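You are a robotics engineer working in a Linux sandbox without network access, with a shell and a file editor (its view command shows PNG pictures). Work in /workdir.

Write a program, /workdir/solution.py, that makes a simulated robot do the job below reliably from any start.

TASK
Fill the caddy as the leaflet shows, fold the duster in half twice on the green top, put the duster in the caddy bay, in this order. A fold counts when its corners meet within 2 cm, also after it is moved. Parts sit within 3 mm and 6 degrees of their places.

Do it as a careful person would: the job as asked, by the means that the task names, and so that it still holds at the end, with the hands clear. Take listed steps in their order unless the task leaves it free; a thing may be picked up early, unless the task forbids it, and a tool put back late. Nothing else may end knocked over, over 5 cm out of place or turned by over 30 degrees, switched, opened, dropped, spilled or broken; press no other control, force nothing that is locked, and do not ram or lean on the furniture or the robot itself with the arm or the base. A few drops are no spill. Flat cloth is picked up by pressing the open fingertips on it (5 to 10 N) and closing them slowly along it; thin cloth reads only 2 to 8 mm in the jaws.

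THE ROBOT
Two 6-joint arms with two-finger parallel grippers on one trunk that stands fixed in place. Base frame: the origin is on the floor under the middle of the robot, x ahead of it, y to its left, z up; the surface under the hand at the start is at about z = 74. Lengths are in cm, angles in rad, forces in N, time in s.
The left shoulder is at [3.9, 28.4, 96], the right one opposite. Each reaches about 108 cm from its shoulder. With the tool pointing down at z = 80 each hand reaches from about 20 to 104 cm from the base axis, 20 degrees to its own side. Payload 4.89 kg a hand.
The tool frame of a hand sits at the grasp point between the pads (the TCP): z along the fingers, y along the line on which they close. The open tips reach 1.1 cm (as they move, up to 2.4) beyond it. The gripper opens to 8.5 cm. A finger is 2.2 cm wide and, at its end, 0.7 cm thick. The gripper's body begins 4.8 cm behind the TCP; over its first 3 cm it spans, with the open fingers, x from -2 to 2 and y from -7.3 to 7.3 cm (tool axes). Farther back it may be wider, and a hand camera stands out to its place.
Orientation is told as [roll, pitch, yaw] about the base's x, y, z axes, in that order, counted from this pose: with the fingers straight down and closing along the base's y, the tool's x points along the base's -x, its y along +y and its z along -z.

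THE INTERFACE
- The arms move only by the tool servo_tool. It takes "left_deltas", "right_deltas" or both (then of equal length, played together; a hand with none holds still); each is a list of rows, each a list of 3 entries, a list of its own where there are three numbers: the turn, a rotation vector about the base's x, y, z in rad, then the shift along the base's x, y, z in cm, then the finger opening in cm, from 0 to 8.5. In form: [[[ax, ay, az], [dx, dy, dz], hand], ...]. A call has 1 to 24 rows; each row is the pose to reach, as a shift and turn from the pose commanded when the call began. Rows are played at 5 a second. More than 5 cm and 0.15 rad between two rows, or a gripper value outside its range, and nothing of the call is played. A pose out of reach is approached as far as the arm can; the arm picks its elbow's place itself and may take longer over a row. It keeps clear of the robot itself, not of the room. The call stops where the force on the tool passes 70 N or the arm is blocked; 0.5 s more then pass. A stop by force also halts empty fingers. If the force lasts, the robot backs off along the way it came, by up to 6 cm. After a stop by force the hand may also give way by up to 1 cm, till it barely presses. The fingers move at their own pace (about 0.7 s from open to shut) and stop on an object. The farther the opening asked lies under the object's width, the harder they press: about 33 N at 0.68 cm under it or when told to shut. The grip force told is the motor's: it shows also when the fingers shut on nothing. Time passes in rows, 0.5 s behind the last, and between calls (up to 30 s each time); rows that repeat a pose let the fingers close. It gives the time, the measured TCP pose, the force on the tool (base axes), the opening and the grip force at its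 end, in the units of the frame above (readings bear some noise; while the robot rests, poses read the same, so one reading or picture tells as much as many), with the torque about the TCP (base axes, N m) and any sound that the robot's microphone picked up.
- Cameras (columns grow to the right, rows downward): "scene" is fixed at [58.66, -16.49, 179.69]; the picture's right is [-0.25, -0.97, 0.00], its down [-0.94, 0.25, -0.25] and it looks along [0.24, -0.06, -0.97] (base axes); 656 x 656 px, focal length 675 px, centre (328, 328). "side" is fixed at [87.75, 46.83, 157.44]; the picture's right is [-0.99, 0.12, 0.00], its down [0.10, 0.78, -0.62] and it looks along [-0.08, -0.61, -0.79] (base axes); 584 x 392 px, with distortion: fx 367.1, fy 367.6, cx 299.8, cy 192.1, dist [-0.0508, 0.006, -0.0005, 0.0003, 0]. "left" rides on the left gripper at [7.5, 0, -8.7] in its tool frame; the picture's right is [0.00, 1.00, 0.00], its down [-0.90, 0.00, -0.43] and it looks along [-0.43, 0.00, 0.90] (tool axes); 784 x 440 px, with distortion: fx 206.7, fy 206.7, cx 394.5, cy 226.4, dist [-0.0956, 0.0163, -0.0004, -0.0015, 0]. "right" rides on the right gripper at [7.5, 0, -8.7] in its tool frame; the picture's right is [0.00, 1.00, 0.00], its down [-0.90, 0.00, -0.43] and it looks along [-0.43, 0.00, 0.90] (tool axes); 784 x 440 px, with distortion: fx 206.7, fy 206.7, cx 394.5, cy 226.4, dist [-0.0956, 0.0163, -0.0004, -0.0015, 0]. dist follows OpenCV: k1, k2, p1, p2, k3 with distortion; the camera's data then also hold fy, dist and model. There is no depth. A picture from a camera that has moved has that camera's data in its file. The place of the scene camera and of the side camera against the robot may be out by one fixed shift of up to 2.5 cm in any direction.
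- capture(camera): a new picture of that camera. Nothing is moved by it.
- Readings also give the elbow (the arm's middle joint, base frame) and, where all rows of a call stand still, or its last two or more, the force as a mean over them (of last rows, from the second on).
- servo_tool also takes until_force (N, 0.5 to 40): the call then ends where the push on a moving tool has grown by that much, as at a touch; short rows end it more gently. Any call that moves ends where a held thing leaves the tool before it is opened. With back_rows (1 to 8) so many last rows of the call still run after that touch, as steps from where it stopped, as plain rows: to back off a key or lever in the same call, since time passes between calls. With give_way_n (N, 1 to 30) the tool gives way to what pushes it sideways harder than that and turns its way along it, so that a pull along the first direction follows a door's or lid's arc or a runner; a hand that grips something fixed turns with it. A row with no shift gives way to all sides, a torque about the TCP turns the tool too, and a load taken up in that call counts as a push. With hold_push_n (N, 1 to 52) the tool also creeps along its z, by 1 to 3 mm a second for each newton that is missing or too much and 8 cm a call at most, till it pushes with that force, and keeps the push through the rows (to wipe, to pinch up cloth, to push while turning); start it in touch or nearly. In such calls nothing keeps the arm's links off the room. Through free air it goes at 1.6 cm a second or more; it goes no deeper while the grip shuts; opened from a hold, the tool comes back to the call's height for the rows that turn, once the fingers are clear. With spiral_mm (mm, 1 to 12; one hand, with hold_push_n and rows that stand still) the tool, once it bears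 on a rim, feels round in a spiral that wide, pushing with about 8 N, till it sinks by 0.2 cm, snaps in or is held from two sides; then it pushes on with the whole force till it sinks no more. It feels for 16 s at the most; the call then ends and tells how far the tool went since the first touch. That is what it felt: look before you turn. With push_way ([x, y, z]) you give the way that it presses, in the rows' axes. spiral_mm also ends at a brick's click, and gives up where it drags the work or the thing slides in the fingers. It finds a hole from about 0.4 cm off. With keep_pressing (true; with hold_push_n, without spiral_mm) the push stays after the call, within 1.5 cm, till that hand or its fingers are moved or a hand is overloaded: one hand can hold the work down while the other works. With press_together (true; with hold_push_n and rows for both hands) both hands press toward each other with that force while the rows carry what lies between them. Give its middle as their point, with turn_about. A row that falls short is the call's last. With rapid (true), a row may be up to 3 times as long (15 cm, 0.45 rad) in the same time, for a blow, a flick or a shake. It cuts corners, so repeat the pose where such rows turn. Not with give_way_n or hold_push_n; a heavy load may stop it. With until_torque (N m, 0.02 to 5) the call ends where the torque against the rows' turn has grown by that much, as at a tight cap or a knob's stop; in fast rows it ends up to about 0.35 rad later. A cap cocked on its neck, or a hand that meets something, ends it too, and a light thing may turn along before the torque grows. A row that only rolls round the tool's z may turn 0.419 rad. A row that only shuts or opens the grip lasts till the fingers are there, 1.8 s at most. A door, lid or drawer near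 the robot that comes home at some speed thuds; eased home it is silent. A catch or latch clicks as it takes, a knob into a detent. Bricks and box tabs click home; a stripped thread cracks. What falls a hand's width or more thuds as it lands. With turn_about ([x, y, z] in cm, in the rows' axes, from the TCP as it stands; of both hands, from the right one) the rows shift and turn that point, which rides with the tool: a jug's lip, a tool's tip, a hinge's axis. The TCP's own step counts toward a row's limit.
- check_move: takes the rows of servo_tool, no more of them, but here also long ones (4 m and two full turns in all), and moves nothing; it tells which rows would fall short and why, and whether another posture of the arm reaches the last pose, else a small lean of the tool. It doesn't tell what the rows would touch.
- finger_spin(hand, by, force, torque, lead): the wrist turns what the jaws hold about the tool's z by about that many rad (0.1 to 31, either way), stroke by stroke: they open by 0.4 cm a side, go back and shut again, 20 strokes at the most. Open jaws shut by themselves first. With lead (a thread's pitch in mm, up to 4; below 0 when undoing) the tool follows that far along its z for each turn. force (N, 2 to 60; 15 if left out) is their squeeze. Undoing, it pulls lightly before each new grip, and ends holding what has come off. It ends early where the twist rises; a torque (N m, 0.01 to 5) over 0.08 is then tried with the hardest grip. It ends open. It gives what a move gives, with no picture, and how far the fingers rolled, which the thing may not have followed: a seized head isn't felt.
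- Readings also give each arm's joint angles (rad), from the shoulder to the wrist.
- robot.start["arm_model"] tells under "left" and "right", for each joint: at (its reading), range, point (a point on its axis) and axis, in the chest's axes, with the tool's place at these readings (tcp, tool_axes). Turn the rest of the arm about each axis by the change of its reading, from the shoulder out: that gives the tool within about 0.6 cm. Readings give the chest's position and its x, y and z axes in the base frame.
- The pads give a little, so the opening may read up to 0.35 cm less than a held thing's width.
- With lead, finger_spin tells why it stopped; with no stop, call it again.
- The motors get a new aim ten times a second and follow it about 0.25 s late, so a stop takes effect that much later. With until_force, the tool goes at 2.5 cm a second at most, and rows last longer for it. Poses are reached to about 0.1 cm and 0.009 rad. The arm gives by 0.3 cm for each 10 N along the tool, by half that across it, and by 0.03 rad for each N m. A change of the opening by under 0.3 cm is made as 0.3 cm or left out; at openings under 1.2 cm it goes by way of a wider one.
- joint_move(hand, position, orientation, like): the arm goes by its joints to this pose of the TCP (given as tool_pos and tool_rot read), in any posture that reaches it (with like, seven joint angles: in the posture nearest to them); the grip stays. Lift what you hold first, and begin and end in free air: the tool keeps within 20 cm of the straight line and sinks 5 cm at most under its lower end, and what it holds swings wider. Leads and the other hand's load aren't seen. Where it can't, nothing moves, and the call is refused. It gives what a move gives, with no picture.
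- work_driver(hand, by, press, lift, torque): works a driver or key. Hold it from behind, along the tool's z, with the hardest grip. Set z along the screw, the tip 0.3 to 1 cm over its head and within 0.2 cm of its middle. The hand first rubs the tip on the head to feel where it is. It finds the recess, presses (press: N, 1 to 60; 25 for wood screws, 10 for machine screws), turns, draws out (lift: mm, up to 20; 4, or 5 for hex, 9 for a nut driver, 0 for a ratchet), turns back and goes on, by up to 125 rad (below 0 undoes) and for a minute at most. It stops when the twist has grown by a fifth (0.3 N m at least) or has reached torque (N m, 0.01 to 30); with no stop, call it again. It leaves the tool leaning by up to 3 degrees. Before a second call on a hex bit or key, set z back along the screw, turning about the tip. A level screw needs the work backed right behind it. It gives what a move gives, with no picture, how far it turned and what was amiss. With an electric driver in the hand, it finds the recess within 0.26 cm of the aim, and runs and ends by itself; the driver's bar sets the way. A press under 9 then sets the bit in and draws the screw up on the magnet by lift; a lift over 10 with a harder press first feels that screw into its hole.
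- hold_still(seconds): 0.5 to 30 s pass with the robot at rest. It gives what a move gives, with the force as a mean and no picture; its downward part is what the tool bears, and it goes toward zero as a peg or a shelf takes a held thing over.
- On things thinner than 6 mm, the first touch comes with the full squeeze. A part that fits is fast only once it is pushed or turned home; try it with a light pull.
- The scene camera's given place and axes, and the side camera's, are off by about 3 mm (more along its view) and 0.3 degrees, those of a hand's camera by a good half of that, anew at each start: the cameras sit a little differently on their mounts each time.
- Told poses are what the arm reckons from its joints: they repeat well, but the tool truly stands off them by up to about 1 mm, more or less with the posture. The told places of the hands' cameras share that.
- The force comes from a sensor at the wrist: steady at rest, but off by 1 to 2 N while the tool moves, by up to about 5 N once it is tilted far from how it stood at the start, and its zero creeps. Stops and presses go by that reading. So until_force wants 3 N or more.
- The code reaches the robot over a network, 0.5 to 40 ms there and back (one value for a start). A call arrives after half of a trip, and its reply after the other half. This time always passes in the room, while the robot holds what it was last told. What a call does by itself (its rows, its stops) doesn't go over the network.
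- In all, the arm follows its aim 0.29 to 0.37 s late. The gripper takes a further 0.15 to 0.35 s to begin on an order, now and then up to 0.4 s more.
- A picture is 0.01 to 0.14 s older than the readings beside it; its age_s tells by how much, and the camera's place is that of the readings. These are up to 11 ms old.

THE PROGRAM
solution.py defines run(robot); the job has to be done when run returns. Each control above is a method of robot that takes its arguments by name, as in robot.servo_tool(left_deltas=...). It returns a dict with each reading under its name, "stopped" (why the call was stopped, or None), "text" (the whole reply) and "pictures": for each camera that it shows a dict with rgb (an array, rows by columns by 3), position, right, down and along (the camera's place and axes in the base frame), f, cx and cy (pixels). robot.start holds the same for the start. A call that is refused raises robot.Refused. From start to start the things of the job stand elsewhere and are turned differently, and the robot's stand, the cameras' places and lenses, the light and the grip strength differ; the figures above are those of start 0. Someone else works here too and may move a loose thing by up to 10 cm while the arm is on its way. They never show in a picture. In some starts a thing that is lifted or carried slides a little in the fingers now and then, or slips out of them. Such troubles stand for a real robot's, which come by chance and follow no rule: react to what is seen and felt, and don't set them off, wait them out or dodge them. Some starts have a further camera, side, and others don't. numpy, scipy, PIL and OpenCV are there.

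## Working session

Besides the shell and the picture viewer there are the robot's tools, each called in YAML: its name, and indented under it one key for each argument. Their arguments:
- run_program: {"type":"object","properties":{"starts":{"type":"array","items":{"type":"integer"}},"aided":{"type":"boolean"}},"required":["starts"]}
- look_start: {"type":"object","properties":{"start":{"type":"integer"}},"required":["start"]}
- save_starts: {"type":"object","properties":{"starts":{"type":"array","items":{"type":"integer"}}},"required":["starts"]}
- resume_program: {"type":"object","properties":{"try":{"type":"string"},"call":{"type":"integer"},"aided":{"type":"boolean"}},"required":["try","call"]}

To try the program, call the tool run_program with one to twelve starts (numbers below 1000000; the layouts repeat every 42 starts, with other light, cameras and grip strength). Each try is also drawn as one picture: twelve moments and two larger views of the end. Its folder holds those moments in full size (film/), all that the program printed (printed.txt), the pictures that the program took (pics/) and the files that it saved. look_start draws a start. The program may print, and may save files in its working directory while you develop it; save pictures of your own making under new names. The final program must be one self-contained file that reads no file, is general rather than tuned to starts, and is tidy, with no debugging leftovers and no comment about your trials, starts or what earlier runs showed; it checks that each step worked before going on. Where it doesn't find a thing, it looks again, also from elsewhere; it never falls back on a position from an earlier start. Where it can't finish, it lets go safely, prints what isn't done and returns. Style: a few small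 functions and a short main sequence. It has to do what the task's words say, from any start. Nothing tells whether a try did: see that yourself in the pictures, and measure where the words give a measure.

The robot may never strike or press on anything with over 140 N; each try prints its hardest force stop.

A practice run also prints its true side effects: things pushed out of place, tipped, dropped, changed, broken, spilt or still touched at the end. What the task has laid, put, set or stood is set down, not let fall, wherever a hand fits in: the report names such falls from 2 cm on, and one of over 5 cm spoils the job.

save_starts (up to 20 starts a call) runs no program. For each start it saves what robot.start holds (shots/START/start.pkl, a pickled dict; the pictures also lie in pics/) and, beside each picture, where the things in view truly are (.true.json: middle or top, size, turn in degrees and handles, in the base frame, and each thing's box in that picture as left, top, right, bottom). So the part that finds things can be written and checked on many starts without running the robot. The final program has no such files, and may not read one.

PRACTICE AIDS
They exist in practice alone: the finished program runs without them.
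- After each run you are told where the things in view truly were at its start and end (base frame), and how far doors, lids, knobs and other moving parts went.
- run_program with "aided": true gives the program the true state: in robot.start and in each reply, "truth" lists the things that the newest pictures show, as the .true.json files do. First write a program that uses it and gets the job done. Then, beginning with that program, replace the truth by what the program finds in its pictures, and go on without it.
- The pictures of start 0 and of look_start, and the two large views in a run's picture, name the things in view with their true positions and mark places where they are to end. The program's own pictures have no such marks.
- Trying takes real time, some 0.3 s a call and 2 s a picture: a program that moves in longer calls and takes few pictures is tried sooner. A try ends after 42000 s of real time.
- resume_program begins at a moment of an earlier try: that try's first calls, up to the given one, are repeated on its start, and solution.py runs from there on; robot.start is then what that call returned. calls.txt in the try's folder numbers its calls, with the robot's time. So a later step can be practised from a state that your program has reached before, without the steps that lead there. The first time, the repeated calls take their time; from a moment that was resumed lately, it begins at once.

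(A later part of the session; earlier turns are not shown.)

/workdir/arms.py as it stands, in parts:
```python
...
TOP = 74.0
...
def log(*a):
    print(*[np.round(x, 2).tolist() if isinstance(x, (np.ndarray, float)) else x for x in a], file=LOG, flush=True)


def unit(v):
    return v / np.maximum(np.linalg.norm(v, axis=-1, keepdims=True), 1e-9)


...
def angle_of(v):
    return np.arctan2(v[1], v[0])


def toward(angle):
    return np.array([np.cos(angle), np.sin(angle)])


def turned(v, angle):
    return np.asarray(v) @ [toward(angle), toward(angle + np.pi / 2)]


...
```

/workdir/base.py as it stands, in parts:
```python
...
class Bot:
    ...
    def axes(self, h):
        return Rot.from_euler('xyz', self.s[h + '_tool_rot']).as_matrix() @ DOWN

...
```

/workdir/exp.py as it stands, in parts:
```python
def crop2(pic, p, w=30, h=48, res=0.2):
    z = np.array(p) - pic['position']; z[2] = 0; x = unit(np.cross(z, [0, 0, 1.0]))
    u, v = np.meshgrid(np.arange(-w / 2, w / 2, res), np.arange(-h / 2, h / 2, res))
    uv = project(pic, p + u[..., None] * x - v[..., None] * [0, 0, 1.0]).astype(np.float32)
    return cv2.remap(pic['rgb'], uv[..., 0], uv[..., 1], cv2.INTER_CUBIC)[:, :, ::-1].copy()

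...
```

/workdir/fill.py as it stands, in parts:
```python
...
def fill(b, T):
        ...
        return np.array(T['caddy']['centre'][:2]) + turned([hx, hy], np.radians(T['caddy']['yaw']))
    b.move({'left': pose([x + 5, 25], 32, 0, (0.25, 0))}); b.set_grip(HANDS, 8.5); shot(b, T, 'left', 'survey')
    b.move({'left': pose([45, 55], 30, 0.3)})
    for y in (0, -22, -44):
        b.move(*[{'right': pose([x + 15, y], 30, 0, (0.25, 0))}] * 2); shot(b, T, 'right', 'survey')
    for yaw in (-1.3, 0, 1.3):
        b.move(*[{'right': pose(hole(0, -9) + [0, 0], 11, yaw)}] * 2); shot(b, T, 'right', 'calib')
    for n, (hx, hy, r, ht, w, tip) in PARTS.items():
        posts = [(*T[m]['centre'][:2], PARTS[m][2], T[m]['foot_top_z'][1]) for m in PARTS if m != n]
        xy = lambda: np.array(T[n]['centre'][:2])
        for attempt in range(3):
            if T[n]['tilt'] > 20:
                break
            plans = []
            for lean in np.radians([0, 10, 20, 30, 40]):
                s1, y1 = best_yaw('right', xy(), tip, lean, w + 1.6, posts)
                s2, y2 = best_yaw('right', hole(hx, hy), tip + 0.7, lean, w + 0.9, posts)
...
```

View /workdir/v/m.png

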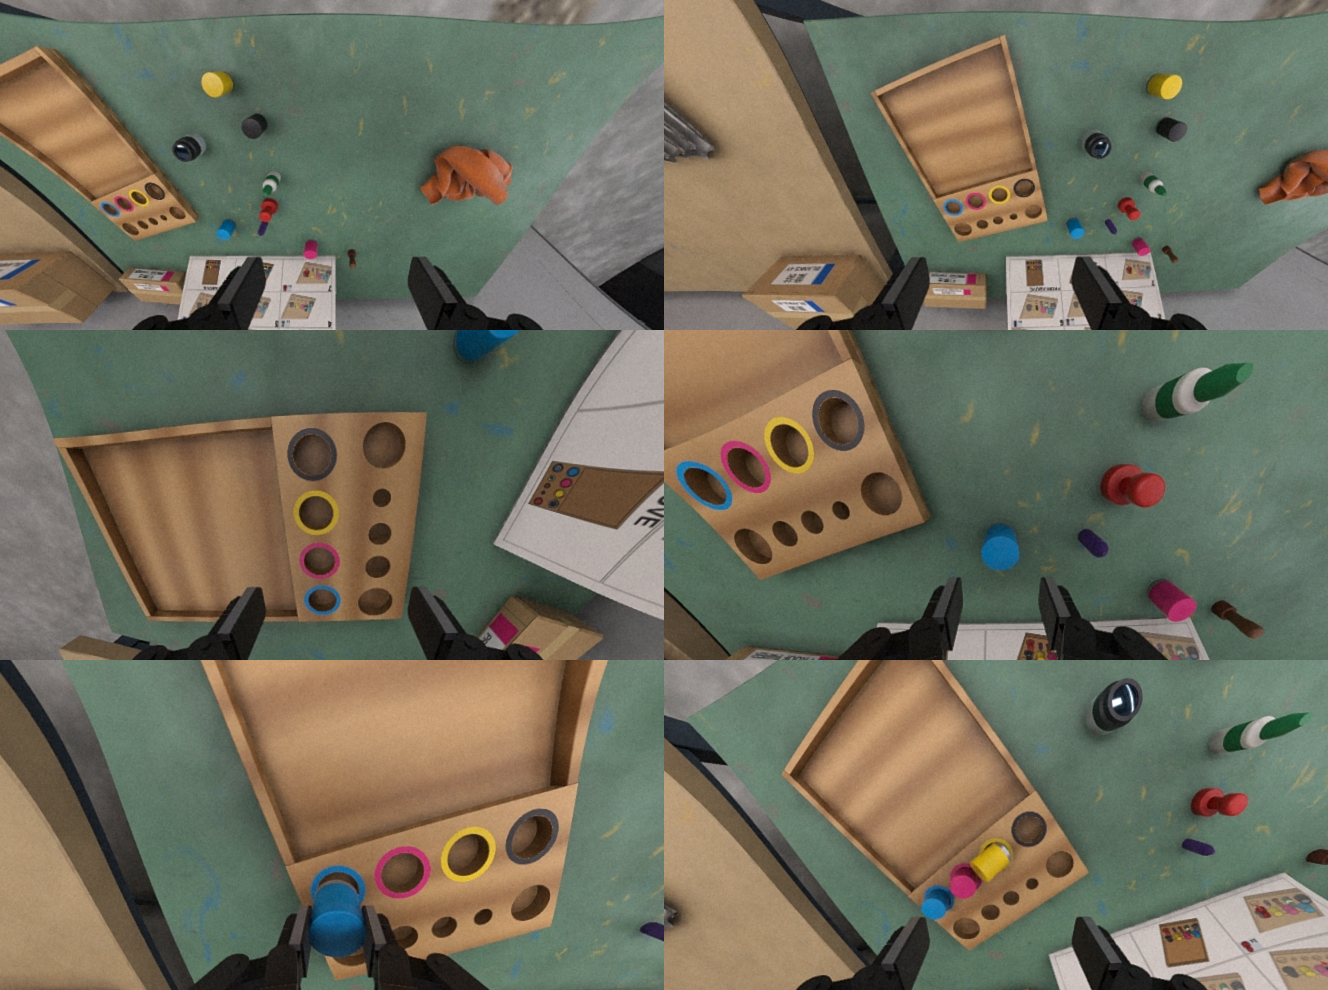

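```bash
cd /workdir; cat > see.py <<'E'

ROWS = 248          # the fingers hide the rest of a hand camera's picture
Part = namedtuple('Part', 'name hole width grip bands')     # bands: (height, radius, colour) from the foot up


def pot(colour, x):
    return Part(colour + ' ink pot', (x, -7.2), 3.2, 2.3, [(0, 1.6, 'grey'), (0.4, 1.6, colour), (4.2, 1.6, None)])


PARTS = [
    pot('cyan', -7.8), pot('magenta', -2.6), pot('yellow', 2.6), pot('black', 7.8),
    Part('magnifier', (-8.3, -13.5), 4.0, 2.1, [(0, 2, 'grey'), (1.8, 2, 'black'), (3.4, 1.97, 'black'), (3.5, 1.65, 'black'), (4.8, 1.65, None)]),
    Part('dropper bottle', (-3.5, -13.5), 2.6, 2.3, [(0, 1.3, 'white'), (1.6, 1.3, 'green'), (3.3, 1.3, 'white'), (4, 1.3, 'white'),
                                                     (4.6, 0.78, 'green'), (6, 0.78, 'green'), (7, 0.3, None)]),
    Part('dabber', (0.3, -13.5), 1.7, 2.6, [(0, 1.1, 'brown'), (1.4, 1.1, 'brown'), (1.5, 0.65, 'brown'), (3.9, 0.65, 'brown'),
                                            (4, 0.85, 'brown'), (5.2, 0.85, None)]),
    Part('crayon', (3.9, -13.5), 1.6, 2.1, [(0, 0.78, 'purple'), (3.6, 0.78, 'purple'), (4.6, 0.3, None)]),
    Part('stamp', (8.4, -13.5), 2.5, 2.6, [(0, 1.8, 'red'), (1.5, 1.8, 'red'), (1.6, 0.75, 'red'), (3.4, 0.75, 'red'),
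                                           (3.5, 1.25, 'red'), (5, 1.25, None)])]
UP = np.array([0, 0, 1.0])
CIRCLE = toward(np.linspace(0, 2 * np.pi, 24, endpoint=False)).T


def straighten(raw):
    """The picture without the lens's distortion."""
    lens = np.array([[raw['f'], 0, raw['cx']], [0, raw['fy'], raw['cy']], [0, 0, 1]])
    return cv2.undistort(raw['rgb'], lens, np.asarray(raw['dist']))[:ROWS], lens


def shades(rgb):
    """Brightness and two colour ratios of each pixel, counted from those of the green top."""
    light = np.log(cv2.GaussianBlur(rgb.astype(np.float32), (0, 0), 0.7) + 12)
    shade = light @ np.float32([[1 / 3, 1, 0], [1 / 3, -1, -1], [1 / 3, 0, 1]])
    green = (shade[..., 1] < -0.12) & (shade[..., 2] < 0.03)
    return shade - np.median(shade[green], 0)


def outlines(part, foot, axis):
    """The part as a stack of convex pieces: (points, colour)."""
    across = unit(np.cross(axis, [0.6, 0.7, 0.1]))
    ring = CIRCLE @ [across, np.cross(axis, across)]
    rims = [foot + z * axis + r * ring for z, r, _ in part.bands]
    return [(np.vstack(rims[k:k + 2]), band[2]) for k, band in enumerate(part.bands[:-1])]
E
cat > dev.py <<'E'
import os,pickle,glob,sys,time,warnings
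os.chdir('/tmp'); from collections import namedtuple
exec(open('/workdir/arms.py').read()+open('/workdir/see.py').read()); os.chdir('/workdir')
NAMES=['cyan ink pot','magenta ink pot','yellow ink pot','black ink pot','stand magnifier','dropper bottle','small dabber','marking crayon','round proof stamp']
def load(s): return pickle.load(open(f'data/{s}.pkl','rb'))
STARTS=sorted(int(os.path.basename(f)[:-4]) for f in glob.glob('data/*.pkl'))
E
cat > t1.py <<'E'
exec(open('dev.py').read())
from collections import defaultdict
S=defaultdict(lambda:defaultdict(list))
for s in STARTS:
  for d in load(s):
    if not d['tag'].startswith(('pick','calib','survey')): continue
    p=d['pic']; rgb,K=straighten(p); sh=shades(rgb); R=np.array([p['right'],p['down'],p['along']])
    def pr(P):
        v=(P-p['position'])@R.T@K.T; return v[:,:2]/v[:,2:], v[:,2].min()
    T={t['name']:t for t in d['truth']}
    for n,part in zip(NAMES,PARTS):
        if n not in T or T[n]['tilt']>3 or T[n]['foot_top_z'][0]>74.1: continue
        foot=np.r_[T[n]['centre'][:2],74]; lab=np.zeros(sh.shape[:2],np.uint8); cols=[]
        if np.linalg.norm(foot-p['position'])>32: continue
        for P,c in outlines(part,foot,UP):
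            uv,z=pr(P); key=c+' '+part.name[:7]
            if key not in cols: cols.append(key)
            if z>3: cv2.fillConvexPoly(lab,cv2.convexHull((uv*16).astype(np.int32)),cols.index(key)+1,8,4)
        for i,c in enumerate(cols):
            m=cv2.erode((lab==i+1).astype(np.uint8),np.ones((3,3) if 'grey' in c and 'magn' not in c else (7,7)))>0; S[c][s].append(sh[m])
    if d['tag']=='calib':
        c=T['caddy']; a=np.radians(c['yaw'])
        def samp(L,z):
            uv,_=pr(np.c_[turned(L,a)+c['centre'][:2],np.full(len(L),z)]); ok=(uv>0).all(1)&(uv<[780,246]).all(1); return sh[uv[ok,1].round().astype(int),uv[ok,0].round().astype(int)]
        for part in PARTS[:4]: S['ring '+part.name[:5]][s].append(samp(CIRCLE*1.92+part.hole,76.2))
        for part in PARTS: S['hole'][s].append(samp(np.vstack([CIRCLE*0.5,CIRCLE*.2])+part.hole,76.2))
        S['wood'][s].append(samp(np.array([(x,y) for x in range(-10,11) for y in (-16.3,-10.5,-4.5)]),76.2)); S['bay'][s].append(samp(np.array([(x,y) for x in range(-9,10) for y in range(-3,15,2)]),74.8))
        m=(sh[...,1]<.15)&(sh[...,2]<0.1)&(sh[...,2]>-.2); S['table'][s].append(sh[m][::20])
    if d['tag']=='survey' and 'duster' in T:
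        uv,_=pr(np.array([T['duster']['centre']])); u,v=uv[0].astype(int)
        if 10<u<770 and 10<v<238: S['orange'][s].append(sh[v-7:v+7,u-7:u+7].reshape(-1,3))
for c in S:
    L=[np.vstack(v) for v in S[c].values()]; L=[l for l in L if len(l)>5]
    if not L: continue
    A=np.vstack(L); med=np.array([np.median(l,0) for l in L]); q=np.percentile(A,[8,50,92],axis=0)
    print(c.ljust(16),*[f'{q[0,k]:5.2f} {q[1,k]:5.2f} {q[2,k]:5.2f} (±{med[:,k].std():.2f}) |' for k in range(3)])
E
python t1.py
```

```text
orange           -0.51 -0.23 -0.02 (±0.06) |  0.68  0.77  0.82 (±0.02) | -0.49 -0.41 -0.19 (±0.03) |
grey yellow      -0.72 -0.59 -0.50 (±0.05) | -0.04 -0.01  0.01 (±0.00) | -0.03 -0.01  0.01 (±0.00) |
yellow yellow    -0.58 -0.04  0.33 (±0.11) |  0.31  0.34  0.36 (±0.01) | -1.49 -1.21 -0.63 (±0.15) |
grey black i     -1.28 -0.55 -0.16 (±0.27) | -0.04  0.01  0.51 (±0.05) | -0.09  0.01  0.10 (±0.04) |
black black i    -1.36 -0.91 -0.25 (±0.08) |  0.05  0.18  0.23 (±0.03) |  0.03  0.13  0.17 (±0.02) |
brown dabber     -1.11 -0.77 -0.18 (±0.08) |  0.44  0.53  0.62 (±0.02) | -0.23 -0.11 -0.01 (±0.02) |
purple crayon    -0.87 -0.68 -0.47 (±0.05) |  0.34  0.44  0.48 (±0.02) |  0.57  0.73  0.79 (±0.03) |
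ring cyan        -0.14  0.00  0.15 (±0.04) | -0.72 -0.35  0.04 (±0.21) |  0.24  0.39  0.46 (±0.05) |
ring magen       -0.23 -0.02  0.12 (±0.04) |  0.79  1.10  1.27 (±0.11) |  0.20  0.55  0.69 (±0.11) |
ring yello       -0.07  0.16  0.30 (±0.02) |  0.33  0.37  0.41 (±0.02) | -0.95 -0.72 -0.44 (±0.11) |
ring black       -0.68 -0.42 -0.02 (±0.13) |  0.26  0.33  0.40 (±0.04) | -0.08  0.07  0.15 (±0.04) |
hole             -0.70 -0.34 -0.12 (±0.04) |  0.40  0.44  0.49 (±0.01) | -0.19 -0.11 -0.04 (±0.01) |
wood              0.04  0.16  0.27 (±0.02) |  0.40  0.43  0.47 (±0.01) | -0.23 -0.17 -0.13 (±0.01) |
bay              -0.04  0.15  0.31 (±0.05) |  0.41  0.45  0.49 (±0.01) | -0.24 -0.18 -0.11 (±0.02) |
table            -0.17 -0.00  0.09 (±0.00) | -0.03  0.00  0.05 (±0.00) | -0.02  0.00  0.03 (±0.00) |
grey cyan in     -0.68 -0.59 -0.39 (±0.08) | -0.05 -0.02  0.02 (±0.02) |  0.00  0.02  0.05 (±0.00) |
cyan cyan in     -0.74 -0.31 -0.11 (±0.13) | -1.56 -1.13 -0.82 (±0.05) |  0.43  0.47  0.49 (±0.01) |
grey magnifi     -0.39 -0.09  0.12 (±0.13) |  0.10  0.12  0.15 (±0.01) |  0.06  0.12  0.14 (±0.03) |
black magnifi    -1.31 -0.87 -0.22 (±0.09) | -0.07  0.09  0.21 (±0.01) |  0.06  0.16  0.32 (±0.02) |
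white dropper    -0.34  0.26  0.46 (±0.13) |  0.09  0.20  0.23 (±0.01) |  0.00  0.09  0.11 (±0.02) |
green dropper    -0.96 -0.78 -0.32 (±0.06) | -0.75 -0.62 -0.25 (±0.07) | -0.36 -0.32 -0.17 (±0.01) |
red stamp        -0.98 -0.49 -0.13 (±0.07) |  0.93  1.23  1.38 (±0.05) | -0.04  0.07  0.12 (±0.01) |
grey magenta     -0.46 -0.42 -0.37 (±0.02) |  0.01  0.02  0.14 (±0.06) |  0.01  0.02  0.06 (±0.02) |
magenta magenta  -0.60 -0.20  0.23 (±0.06) |  1.06  1.33  1.42 (±0.05) |  0.57  0.75  0.84 (±0.05) |
```

```bash
cd /workdir; python - <<'E'
s=open('see.py').read()
s=s[:s.index('def straighten')]
s=s.replace("[(0, 1.6, 'grey'), (0.4, 1.6, colour)","[(0, 1.6, 'glass'), (0.4, 1.6, colour)")
s+='''# Brightness, red over green and blue over green (logarithms, counted from the green top's), and how far the ratios stray.
COLOURS = {'cyan': (-0.3, -1.0, 0.46, 0.25), 'magenta': (-0.2, 1.25, 0.7, 0.17), 'yellow': (-0.05, 0.34, -1.1, 0.2),
           'black': (-0.9, 0.15, 0.14, 0.08), 'grey': (-0.1, 0.13, 0.12, 0.05), 'white': (0.2, 0.19, 0.09, 0.05),
           'green': (-0.7, -0.58, -0.3, 0.15), 'brown': (-0.8, 0.53, -0.11, 0.07), 'purple': (-0.7, 0.43, 0.7, 0.12),
           'red': (-0.5, 1.2, 0.06, 0.14), 'orange': (-0.3, 0.76, -0.36, 0.1), 'wood': (-0.1, 0.44, -0.16, 0.07),
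           'glass': (-0.6, 0.0, 0.0, 0.08)}


class View:
    """A hand camera's picture without the lens's distortion."""

    def __init__(self, raw):
        self.lens = np.array([[raw['f'], 0, raw['cx']], [0, raw['fy'], raw['cy']], [0, 0, 1]])
        self.place, self.axes = raw['position'], np.array([raw['right'], raw['down'], raw['along']])
        rgb = cv2.undistort(raw['rgb'], self.lens, np.asarray(raw['dist']))[:ROWS]
        shade = np.log(cv2.GaussianBlur(rgb.astype(np.float32), (0, 0), 0.7) + 12) @ np.float32([[1 / 3, 1, 0], [1 / 3, -1, -1], [1 / 3, 0, 1]])
        self.shade = shade - np.median(shade[(shade[..., 1] < -0.12) & (shade[..., 2] < 0.03)], 0)
        self.likeness = np.stack([np.zeros(rgb.shape[:2])] + [self.like(*colour) for colour in COLOURS.values()]).astype(np.float32)

    def like(self, brightness, red, blue, stray):
        """From -1 to 1: how much each pixel looks like a colour rather than like the top or anything else."""
        colour, weights = np.float32([brightness, red, blue]), np.float32([0.15, 1, 1])
        alike = 3 - np.linalg.norm((self.shade - colour) / np.float32([0.3, stray, stray]), axis=-1)
        share = self.shade @ (weights ** 2 * colour) / np.sum((weights * colour) ** 2)
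        return np.clip(np.minimum(alike, 4 * share - 2), -1, 1)

    def remounted(self, error):
        """The view with its camera shifted and turned in its own axes."""
        view = copy(self)
        view.place, view.axes = self.place + error[:3] @ self.axes, Rot.from_rotvec(error[3:]).as_matrix() @ self.axes
        return view

    def project(self, points):
        seen = (points - self.place) @ self.axes.T @ self.lens.T
        return seen[..., :2] / np.maximum(seen[..., 2:], 1.0)

    def blobs(self, colours, height):
        """Where the patches of these colours are, if they are at this height."""
        mask = (self.likeness[[LAYER[colour] for colour in colours]].max(0) > 0).astype(np.uint8)
        _, _, stats, middles = cv2.connectedComponentsWithStats(mask)
        rays = np.c_[middles, np.ones(len(middles))][1:] @ np.linalg.inv(self.lens).T @ self.axes
        spots = self.place + rays * (TOP + height - self.place[2]) / np.minimum(rays[:, 2:], -0.01)
        areas = stats[1:, 4] * ((spots - self.place) @ self.axes[2] / self.lens[0, 0]) ** 2
        return spots[(areas > 2) & (areas < 90) & (stats[1:, 4] > 8) & (abs(spots[:, 0] - 80) < 40) & (abs(spots[:, 1]) < 85)]

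    def match(self, pieces):
        """Paints convex pieces, (points, colour), over the picture; gives their summed likeness and their area."""
        drawn = [(self.project(points), colour) for points, colour in pieces]
        corners = np.vstack([uv for uv, _ in drawn])
        (u0, v0), (u1, v1) = np.clip([corners.min(0), corners.max(0) + 2], 0, self.shade.shape[1::-1]).astype(int)
        layers = np.zeros((1, v1 - v0, u1 - u0), np.uint8)
        if not layers.size:
            return np.zeros(2)
        for uv, colour in drawn:
            cv2.fillConvexPoly(layers[0], cv2.convexHull(np.int32((uv - [u0, v0]) * 16)), LAYER.get(colour, 0), cv2.LINE_8, 4)
        return np.array([np.take_along_axis(self.likeness[:, v0:v1, u0:u1], layers, 0).sum(), np.count_nonzero(layers)])


LAYER = {colour: k + 1 for k, colour in enumerate(COLOURS)}


def best_near(score, start, steps):
    """The numbers near `start` that score highest."""
    for scale in (1, 0.3):
        simplex = np.vstack([start, start + scale * np.diag(steps)])
        start = minimize(lambda p: -score(p), start, method='Nelder-Mead', options=dict(initial_simplex=simplex, xatol=0.01, fatol=np.inf)).x
    return start


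def match_part(views, part, foot, axis, grow=0.0):
    across = unit(np.cross(axis, [0.6, 0.7, 0.1]))
    ring = CIRCLE @ [across, np.cross(axis, across)]
    heights = [z for z, _, _ in part.bands] + grow * np.linspace(-1, 1, len(part.bands))
    rims = [foot + z * axis + (band[1] + grow) * ring for z, band in zip(heights, part.bands)]
    pieces = [(np.vstack(rims[k:k + 2]), band[2]) for k, band in enumerate(part.bands[:-1])]
    return sum(view.match(pieces if (view.place - foot) @ axis > 2 else pieces[::-1]) for view in views)


def fit_quality(views, part, foot, axis):
    """Near 1 where the part's colours fill its outline and end there."""
    (inner, _), (outer, area) = (match_part(views, part, foot, axis, grow) for grow in (0, 0.7))
    return (2 * inner - outer) / max(area, 30)


def find_standing(views, part):
    """The likeliest place of a part that stands on the top, and how well it fits there."""
    colours = [band[2] for band in part.bands if band[2] not in (None, 'glass')]
    feet = [spot - 2.4 * UP for view in views for spot in view.blobs(colours, 2.4)]
    found = []
    for foot in sorted(feet, key=lambda foot: -fit_quality(views, part, foot, UP))[:4]:
        xy = best_near(lambda xy: match_part(views, part, np.r_[xy, TOP], UP)[0], foot[:2], [0.5, 0.5])
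        found.append((fit_quality(views, part, np.r_[xy, TOP], UP), xy))
    return sorted(found, key=lambda f: -f[0])


def on_caddy(caddy, points, height):
    """Points given in the caddy's own axes; the caddy is (x, y, turn)."""
    points = np.atleast_2d(points)
    return np.c_[turned(points, caddy[2]) + caddy[:2], np.full(len(points), TOP + height)]


def match_caddy(views, caddy):
    corners = [(x, y) for x in (-11, 11) for y in (-17, 17)]
    pieces = [(np.vstack([on_caddy(caddy, corners, height) for height in (0, 2.2)]), 'wood')]
    for part in PARTS[:4]:
        pieces += [(on_caddy(caddy, part.hole + r * CIRCLE, 2.2), colour) for r, colour in ((2.2, part.bands[1][2]), (1.65, 'wood'))]
    return sum(view.match(pieces) for view in views)
'''
open('see.py','w').write(s)
E
sed -i 's/from collections import namedtuple/from collections import namedtuple; from copy import copy; from scipy.optimize import minimize/' dev.py
cat > t2.py <<'E'
exec(open('dev.py').read())
for s in STARTS:
    D=load(s); t0=time.time(); V=[View(d['pic']) for d in D if d['tag']=='survey']; t1=time.time()
    T={t['name']:t for d in D[:4] for t in d['truth']}; o=''
    for n,part in zip(NAMES,PARTS):
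        F=find_standing(V,part); e=[np.linalg.norm(f[1]-T[n]['centre'][:2]) for f in F]
        wrong=[f[0] for f,x in zip(F,e) if x>1.5]
        o+=f' {F[0][0]:.2f}/{e[0]:.1f}/{max(wrong+[0]):.1f}'
    print(s,o,round(t1-t0,1),round(time.time()-t1,1))
E
python t2.py
```

```text
0  0.66/0.1/0.0 0.75/0.3/0.0 0.74/0.2/0.0 0.76/0.1/0.0 0.80/0.2/0.0 0.90/0.2/0.4 0.69/0.2/0.3 0.76/0.2/0.0 0.67/0.3/0.0 0.3 1.1
3  0.61/0.3/0.0 0.73/0.2/0.0 0.62/0.1/0.1 0.73/0.2/0.0 0.76/0.1/0.4 0.92/0.1/0.5 0.63/0.5/0.4 0.65/0.1/0.0 0.71/0.1/0.0 0.3 1.1
7  0.71/0.2/0.0 0.73/0.1/0.0 0.75/0.2/0.0 0.73/0.1/0.0 0.78/0.2/0.0 0.96/0.2/0.0 0.64/0.2/0.3 0.67/0.4/0.0 0.64/0.4/0.0 0.3 1.0
9  0.74/0.4/0.0 0.74/0.2/0.0 0.72/0.2/0.0 0.62/0.3/0.5 0.68/0.2/0.0 0.88/0.2/0.4 0.63/0.1/0.0 0.64/0.3/0.0 0.70/0.1/0.0 0.3 1.1
14  0.75/0.6/0.0 0.73/0.6/0.0 0.78/0.5/0.0 0.76/0.5/0.0 0.78/0.7/0.5 0.86/0.4/0.4 0.72/0.5/0.0 0.65/0.6/0.0 0.68/0.3/0.1 0.3 1.1
15  0.70/0.2/0.0 0.72/0.2/0.0 0.80/0.3/0.0 0.74/0.3/0.0 0.81/0.1/0.5 0.86/0.2/0.4 0.62/0.1/0.3 0.58/0.2/0.0 0.70/0.7/0.1 0.3 1.1
17  0.70/0.2/0.0 0.65/0.3/0.0 0.72/0.2/0.0 0.78/0.2/0.0 0.79/0.3/0.0 0.89/0.2/0.4 0.29/70.0/0.3 0.64/0.0/0.0 0.69/0.2/0.0 0.3 1.0Traceback (most recent call last):
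  File "/workdir/t2.py", line 8, in <module>
    o+=f' {F[0][0]:.2f}/{e[0]:.1f}/{max(wrong+[0]):.1f}'
           ~^^^
IndexError: list index out of range
```

```bash
cd /workdir; cat >> see.py <<'E'


def find_caddy(views, last=None):
    """The caddy, from pairs of its coloured rings or from where it was; None if it isn't there."""
    guesses = [] if last is None else [last]
    for view in views:
        rings = [(part.hole, spot[:2]) for part in PARTS[:3] for spot in view.blobs([part.bands[1][2]], 3.0)]
        for (first, p), (second, q) in combinations(rings, 2):
            if first != second and abs(np.linalg.norm(q - p) - (second[0] - first[0])) < 2:
                guesses.append(np.r_[p - turned(first, angle_of(q - p)), angle_of(q - p)])
    score = lambda caddy: match_caddy(views, caddy)[0]
    if guesses:
        caddy = best_near(score, max(guesses, key=score), [0.6, 0.6, 0.04])
        total, area = match_caddy(views, caddy)
        return caddy, total / area


def calibrate(views, caddy):
    """The camera's mounting error that makes views from different sides agree about the caddy."""
    steps = np.r_[0.15, 0.15, 0.15, 0.003, 0.003, 0.003, 0.15, 0.15, 0.005]
    score = lambda p: match_caddy([view.remounted(p[:6] * steps[:6]) for view in views], caddy + p[6:] * steps[6:])[0] - 5 * p[:6] @ p[:6]
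    p = best_near(score, np.zeros(9), np.ones(9)) * steps
    return p[:6], caddy + p[6:]
E
sed -i 's/from copy import copy/from copy import copy; from itertools import combinations/' dev.py
cat > t3.py <<'E'
exec(open('dev.py').read())
np.set_printoptions(precision=2,suppress=True,linewidth=150)
for s in STARTS:
    D=load(s); t0=time.time(); V=[View(d['pic']) for d in D if d['tag']=='calib']
    tr=lambda d:(lambda c:np.r_[c['centre'][:2],np.radians(c['yaw'])])(next(t for t in d['truth'] if t['name']=='caddy'))
    c,q=find_caddy(V); err,c2=calibrate(V,c); t1=time.time()
    EP=[];EH=[];Q=[]
    for d in D:
        if d['pic']['position'][1]>0 or not d['tag'].startswith(('pick','place')): continue
        k,n=d['tag'].split(' ',1); part=PARTS[NAMES.index(n)]; v=View(d['pic']).remounted(err); T={t['name']:t for t in d['truth']}
        if k=='pick' and n in T and T[n]['foot_top_z'][0]<74.1:
            F=find_standing([v],part); EP.append(F[0][1]-T[n]['centre'][:2]); Q.append(F[0][0])
        if k=='place' and 'caddy' in T and np.linalg.norm(tr(d)[:2]-d['pic']['position'][:2])<28:
            c3,q3=find_caddy([v],c2); t=tr(d); t[2]=c2[2]; EH.append((on_caddy(c3,part.hole,0)-on_caddy(t,part.hole,0))[0,:2])
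    EP=np.array(EP);EH=np.array(EH)
    print(s,err*[1,1,1,57,57,57],(c2-tr(D[5]))[:2],round(q,2),'part',EP.mean(0),EP.std(0),round(min(Q),2),'hole',EH.mean(0),EH.std(0),round(t1-t0))
E
python t3.py
```

```text
0 [ 0.05  0.07  0.02  0.07 -0.09 -0.02] [-0.03  0.05] 0.88 part [0.03 0.04] [0.09 0.03] 0.74 hole [0.03 0.07] [0.04 0.02] 1
3 [-0.07  0.06 -0.06  0.1   0.14 -0.05] [-0.03  0.04] 0.86 part [-1.28  0.45] [7.01 4.84] 0.86 hole [0.04 0.05] [0.04 0.06] 1
7 [-0.12  0.07 -0.23  0.13  0.22  0.01] [0.03 0.04] 0.85 part [0.08 0.01] [0.03 0.03] 0.71 hole [0.06 0.02] [0.06 0.06] 1
9 [-0.   -0.09 -0.01 -0.07  0.16  0.08] [ 0.05 -0.07] 0.88 part [0.31 1.21] [ 3.54 15.24] 0.84 hole [ 0.15 -0.05] [0.07 0.04] 1
14 [-0.14  0.28  0.12  0.21  0.03 -0.56] [-0.11  0.05] 0.86 part [-0.66 -4.35] [ 1.9  12.23] 0.71 hole [-0.1  -0.01] [0.08 0.09] 1
15 [-0.15  0.07  0.1   0.22  0.24 -0.38] [-0.07 -0.08] 0.87 part [ 0.07 -0.04] [0.1  0.03] 0.75 hole [-0.04 -0.1 ] [0.06 0.07] 1
17 [-0.13  0.1   0.11  0.07  0.14 -0.21] [-0.04  0.02] 0.87 part [  2.04 -12.67] [ 7.06 22.31] 0.71 hole [-0.    0.07] [0.04 0.08] 1
18 [ 0.05  0.07 -0.25 -0.03 -0.12  0.17] [-0.01 -0.04] 0.87 part [ 1.27 -0.73] [3.27 1.93] 0.84 hole [ 0.07 -0.05] [0.07 0.07] 1
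```

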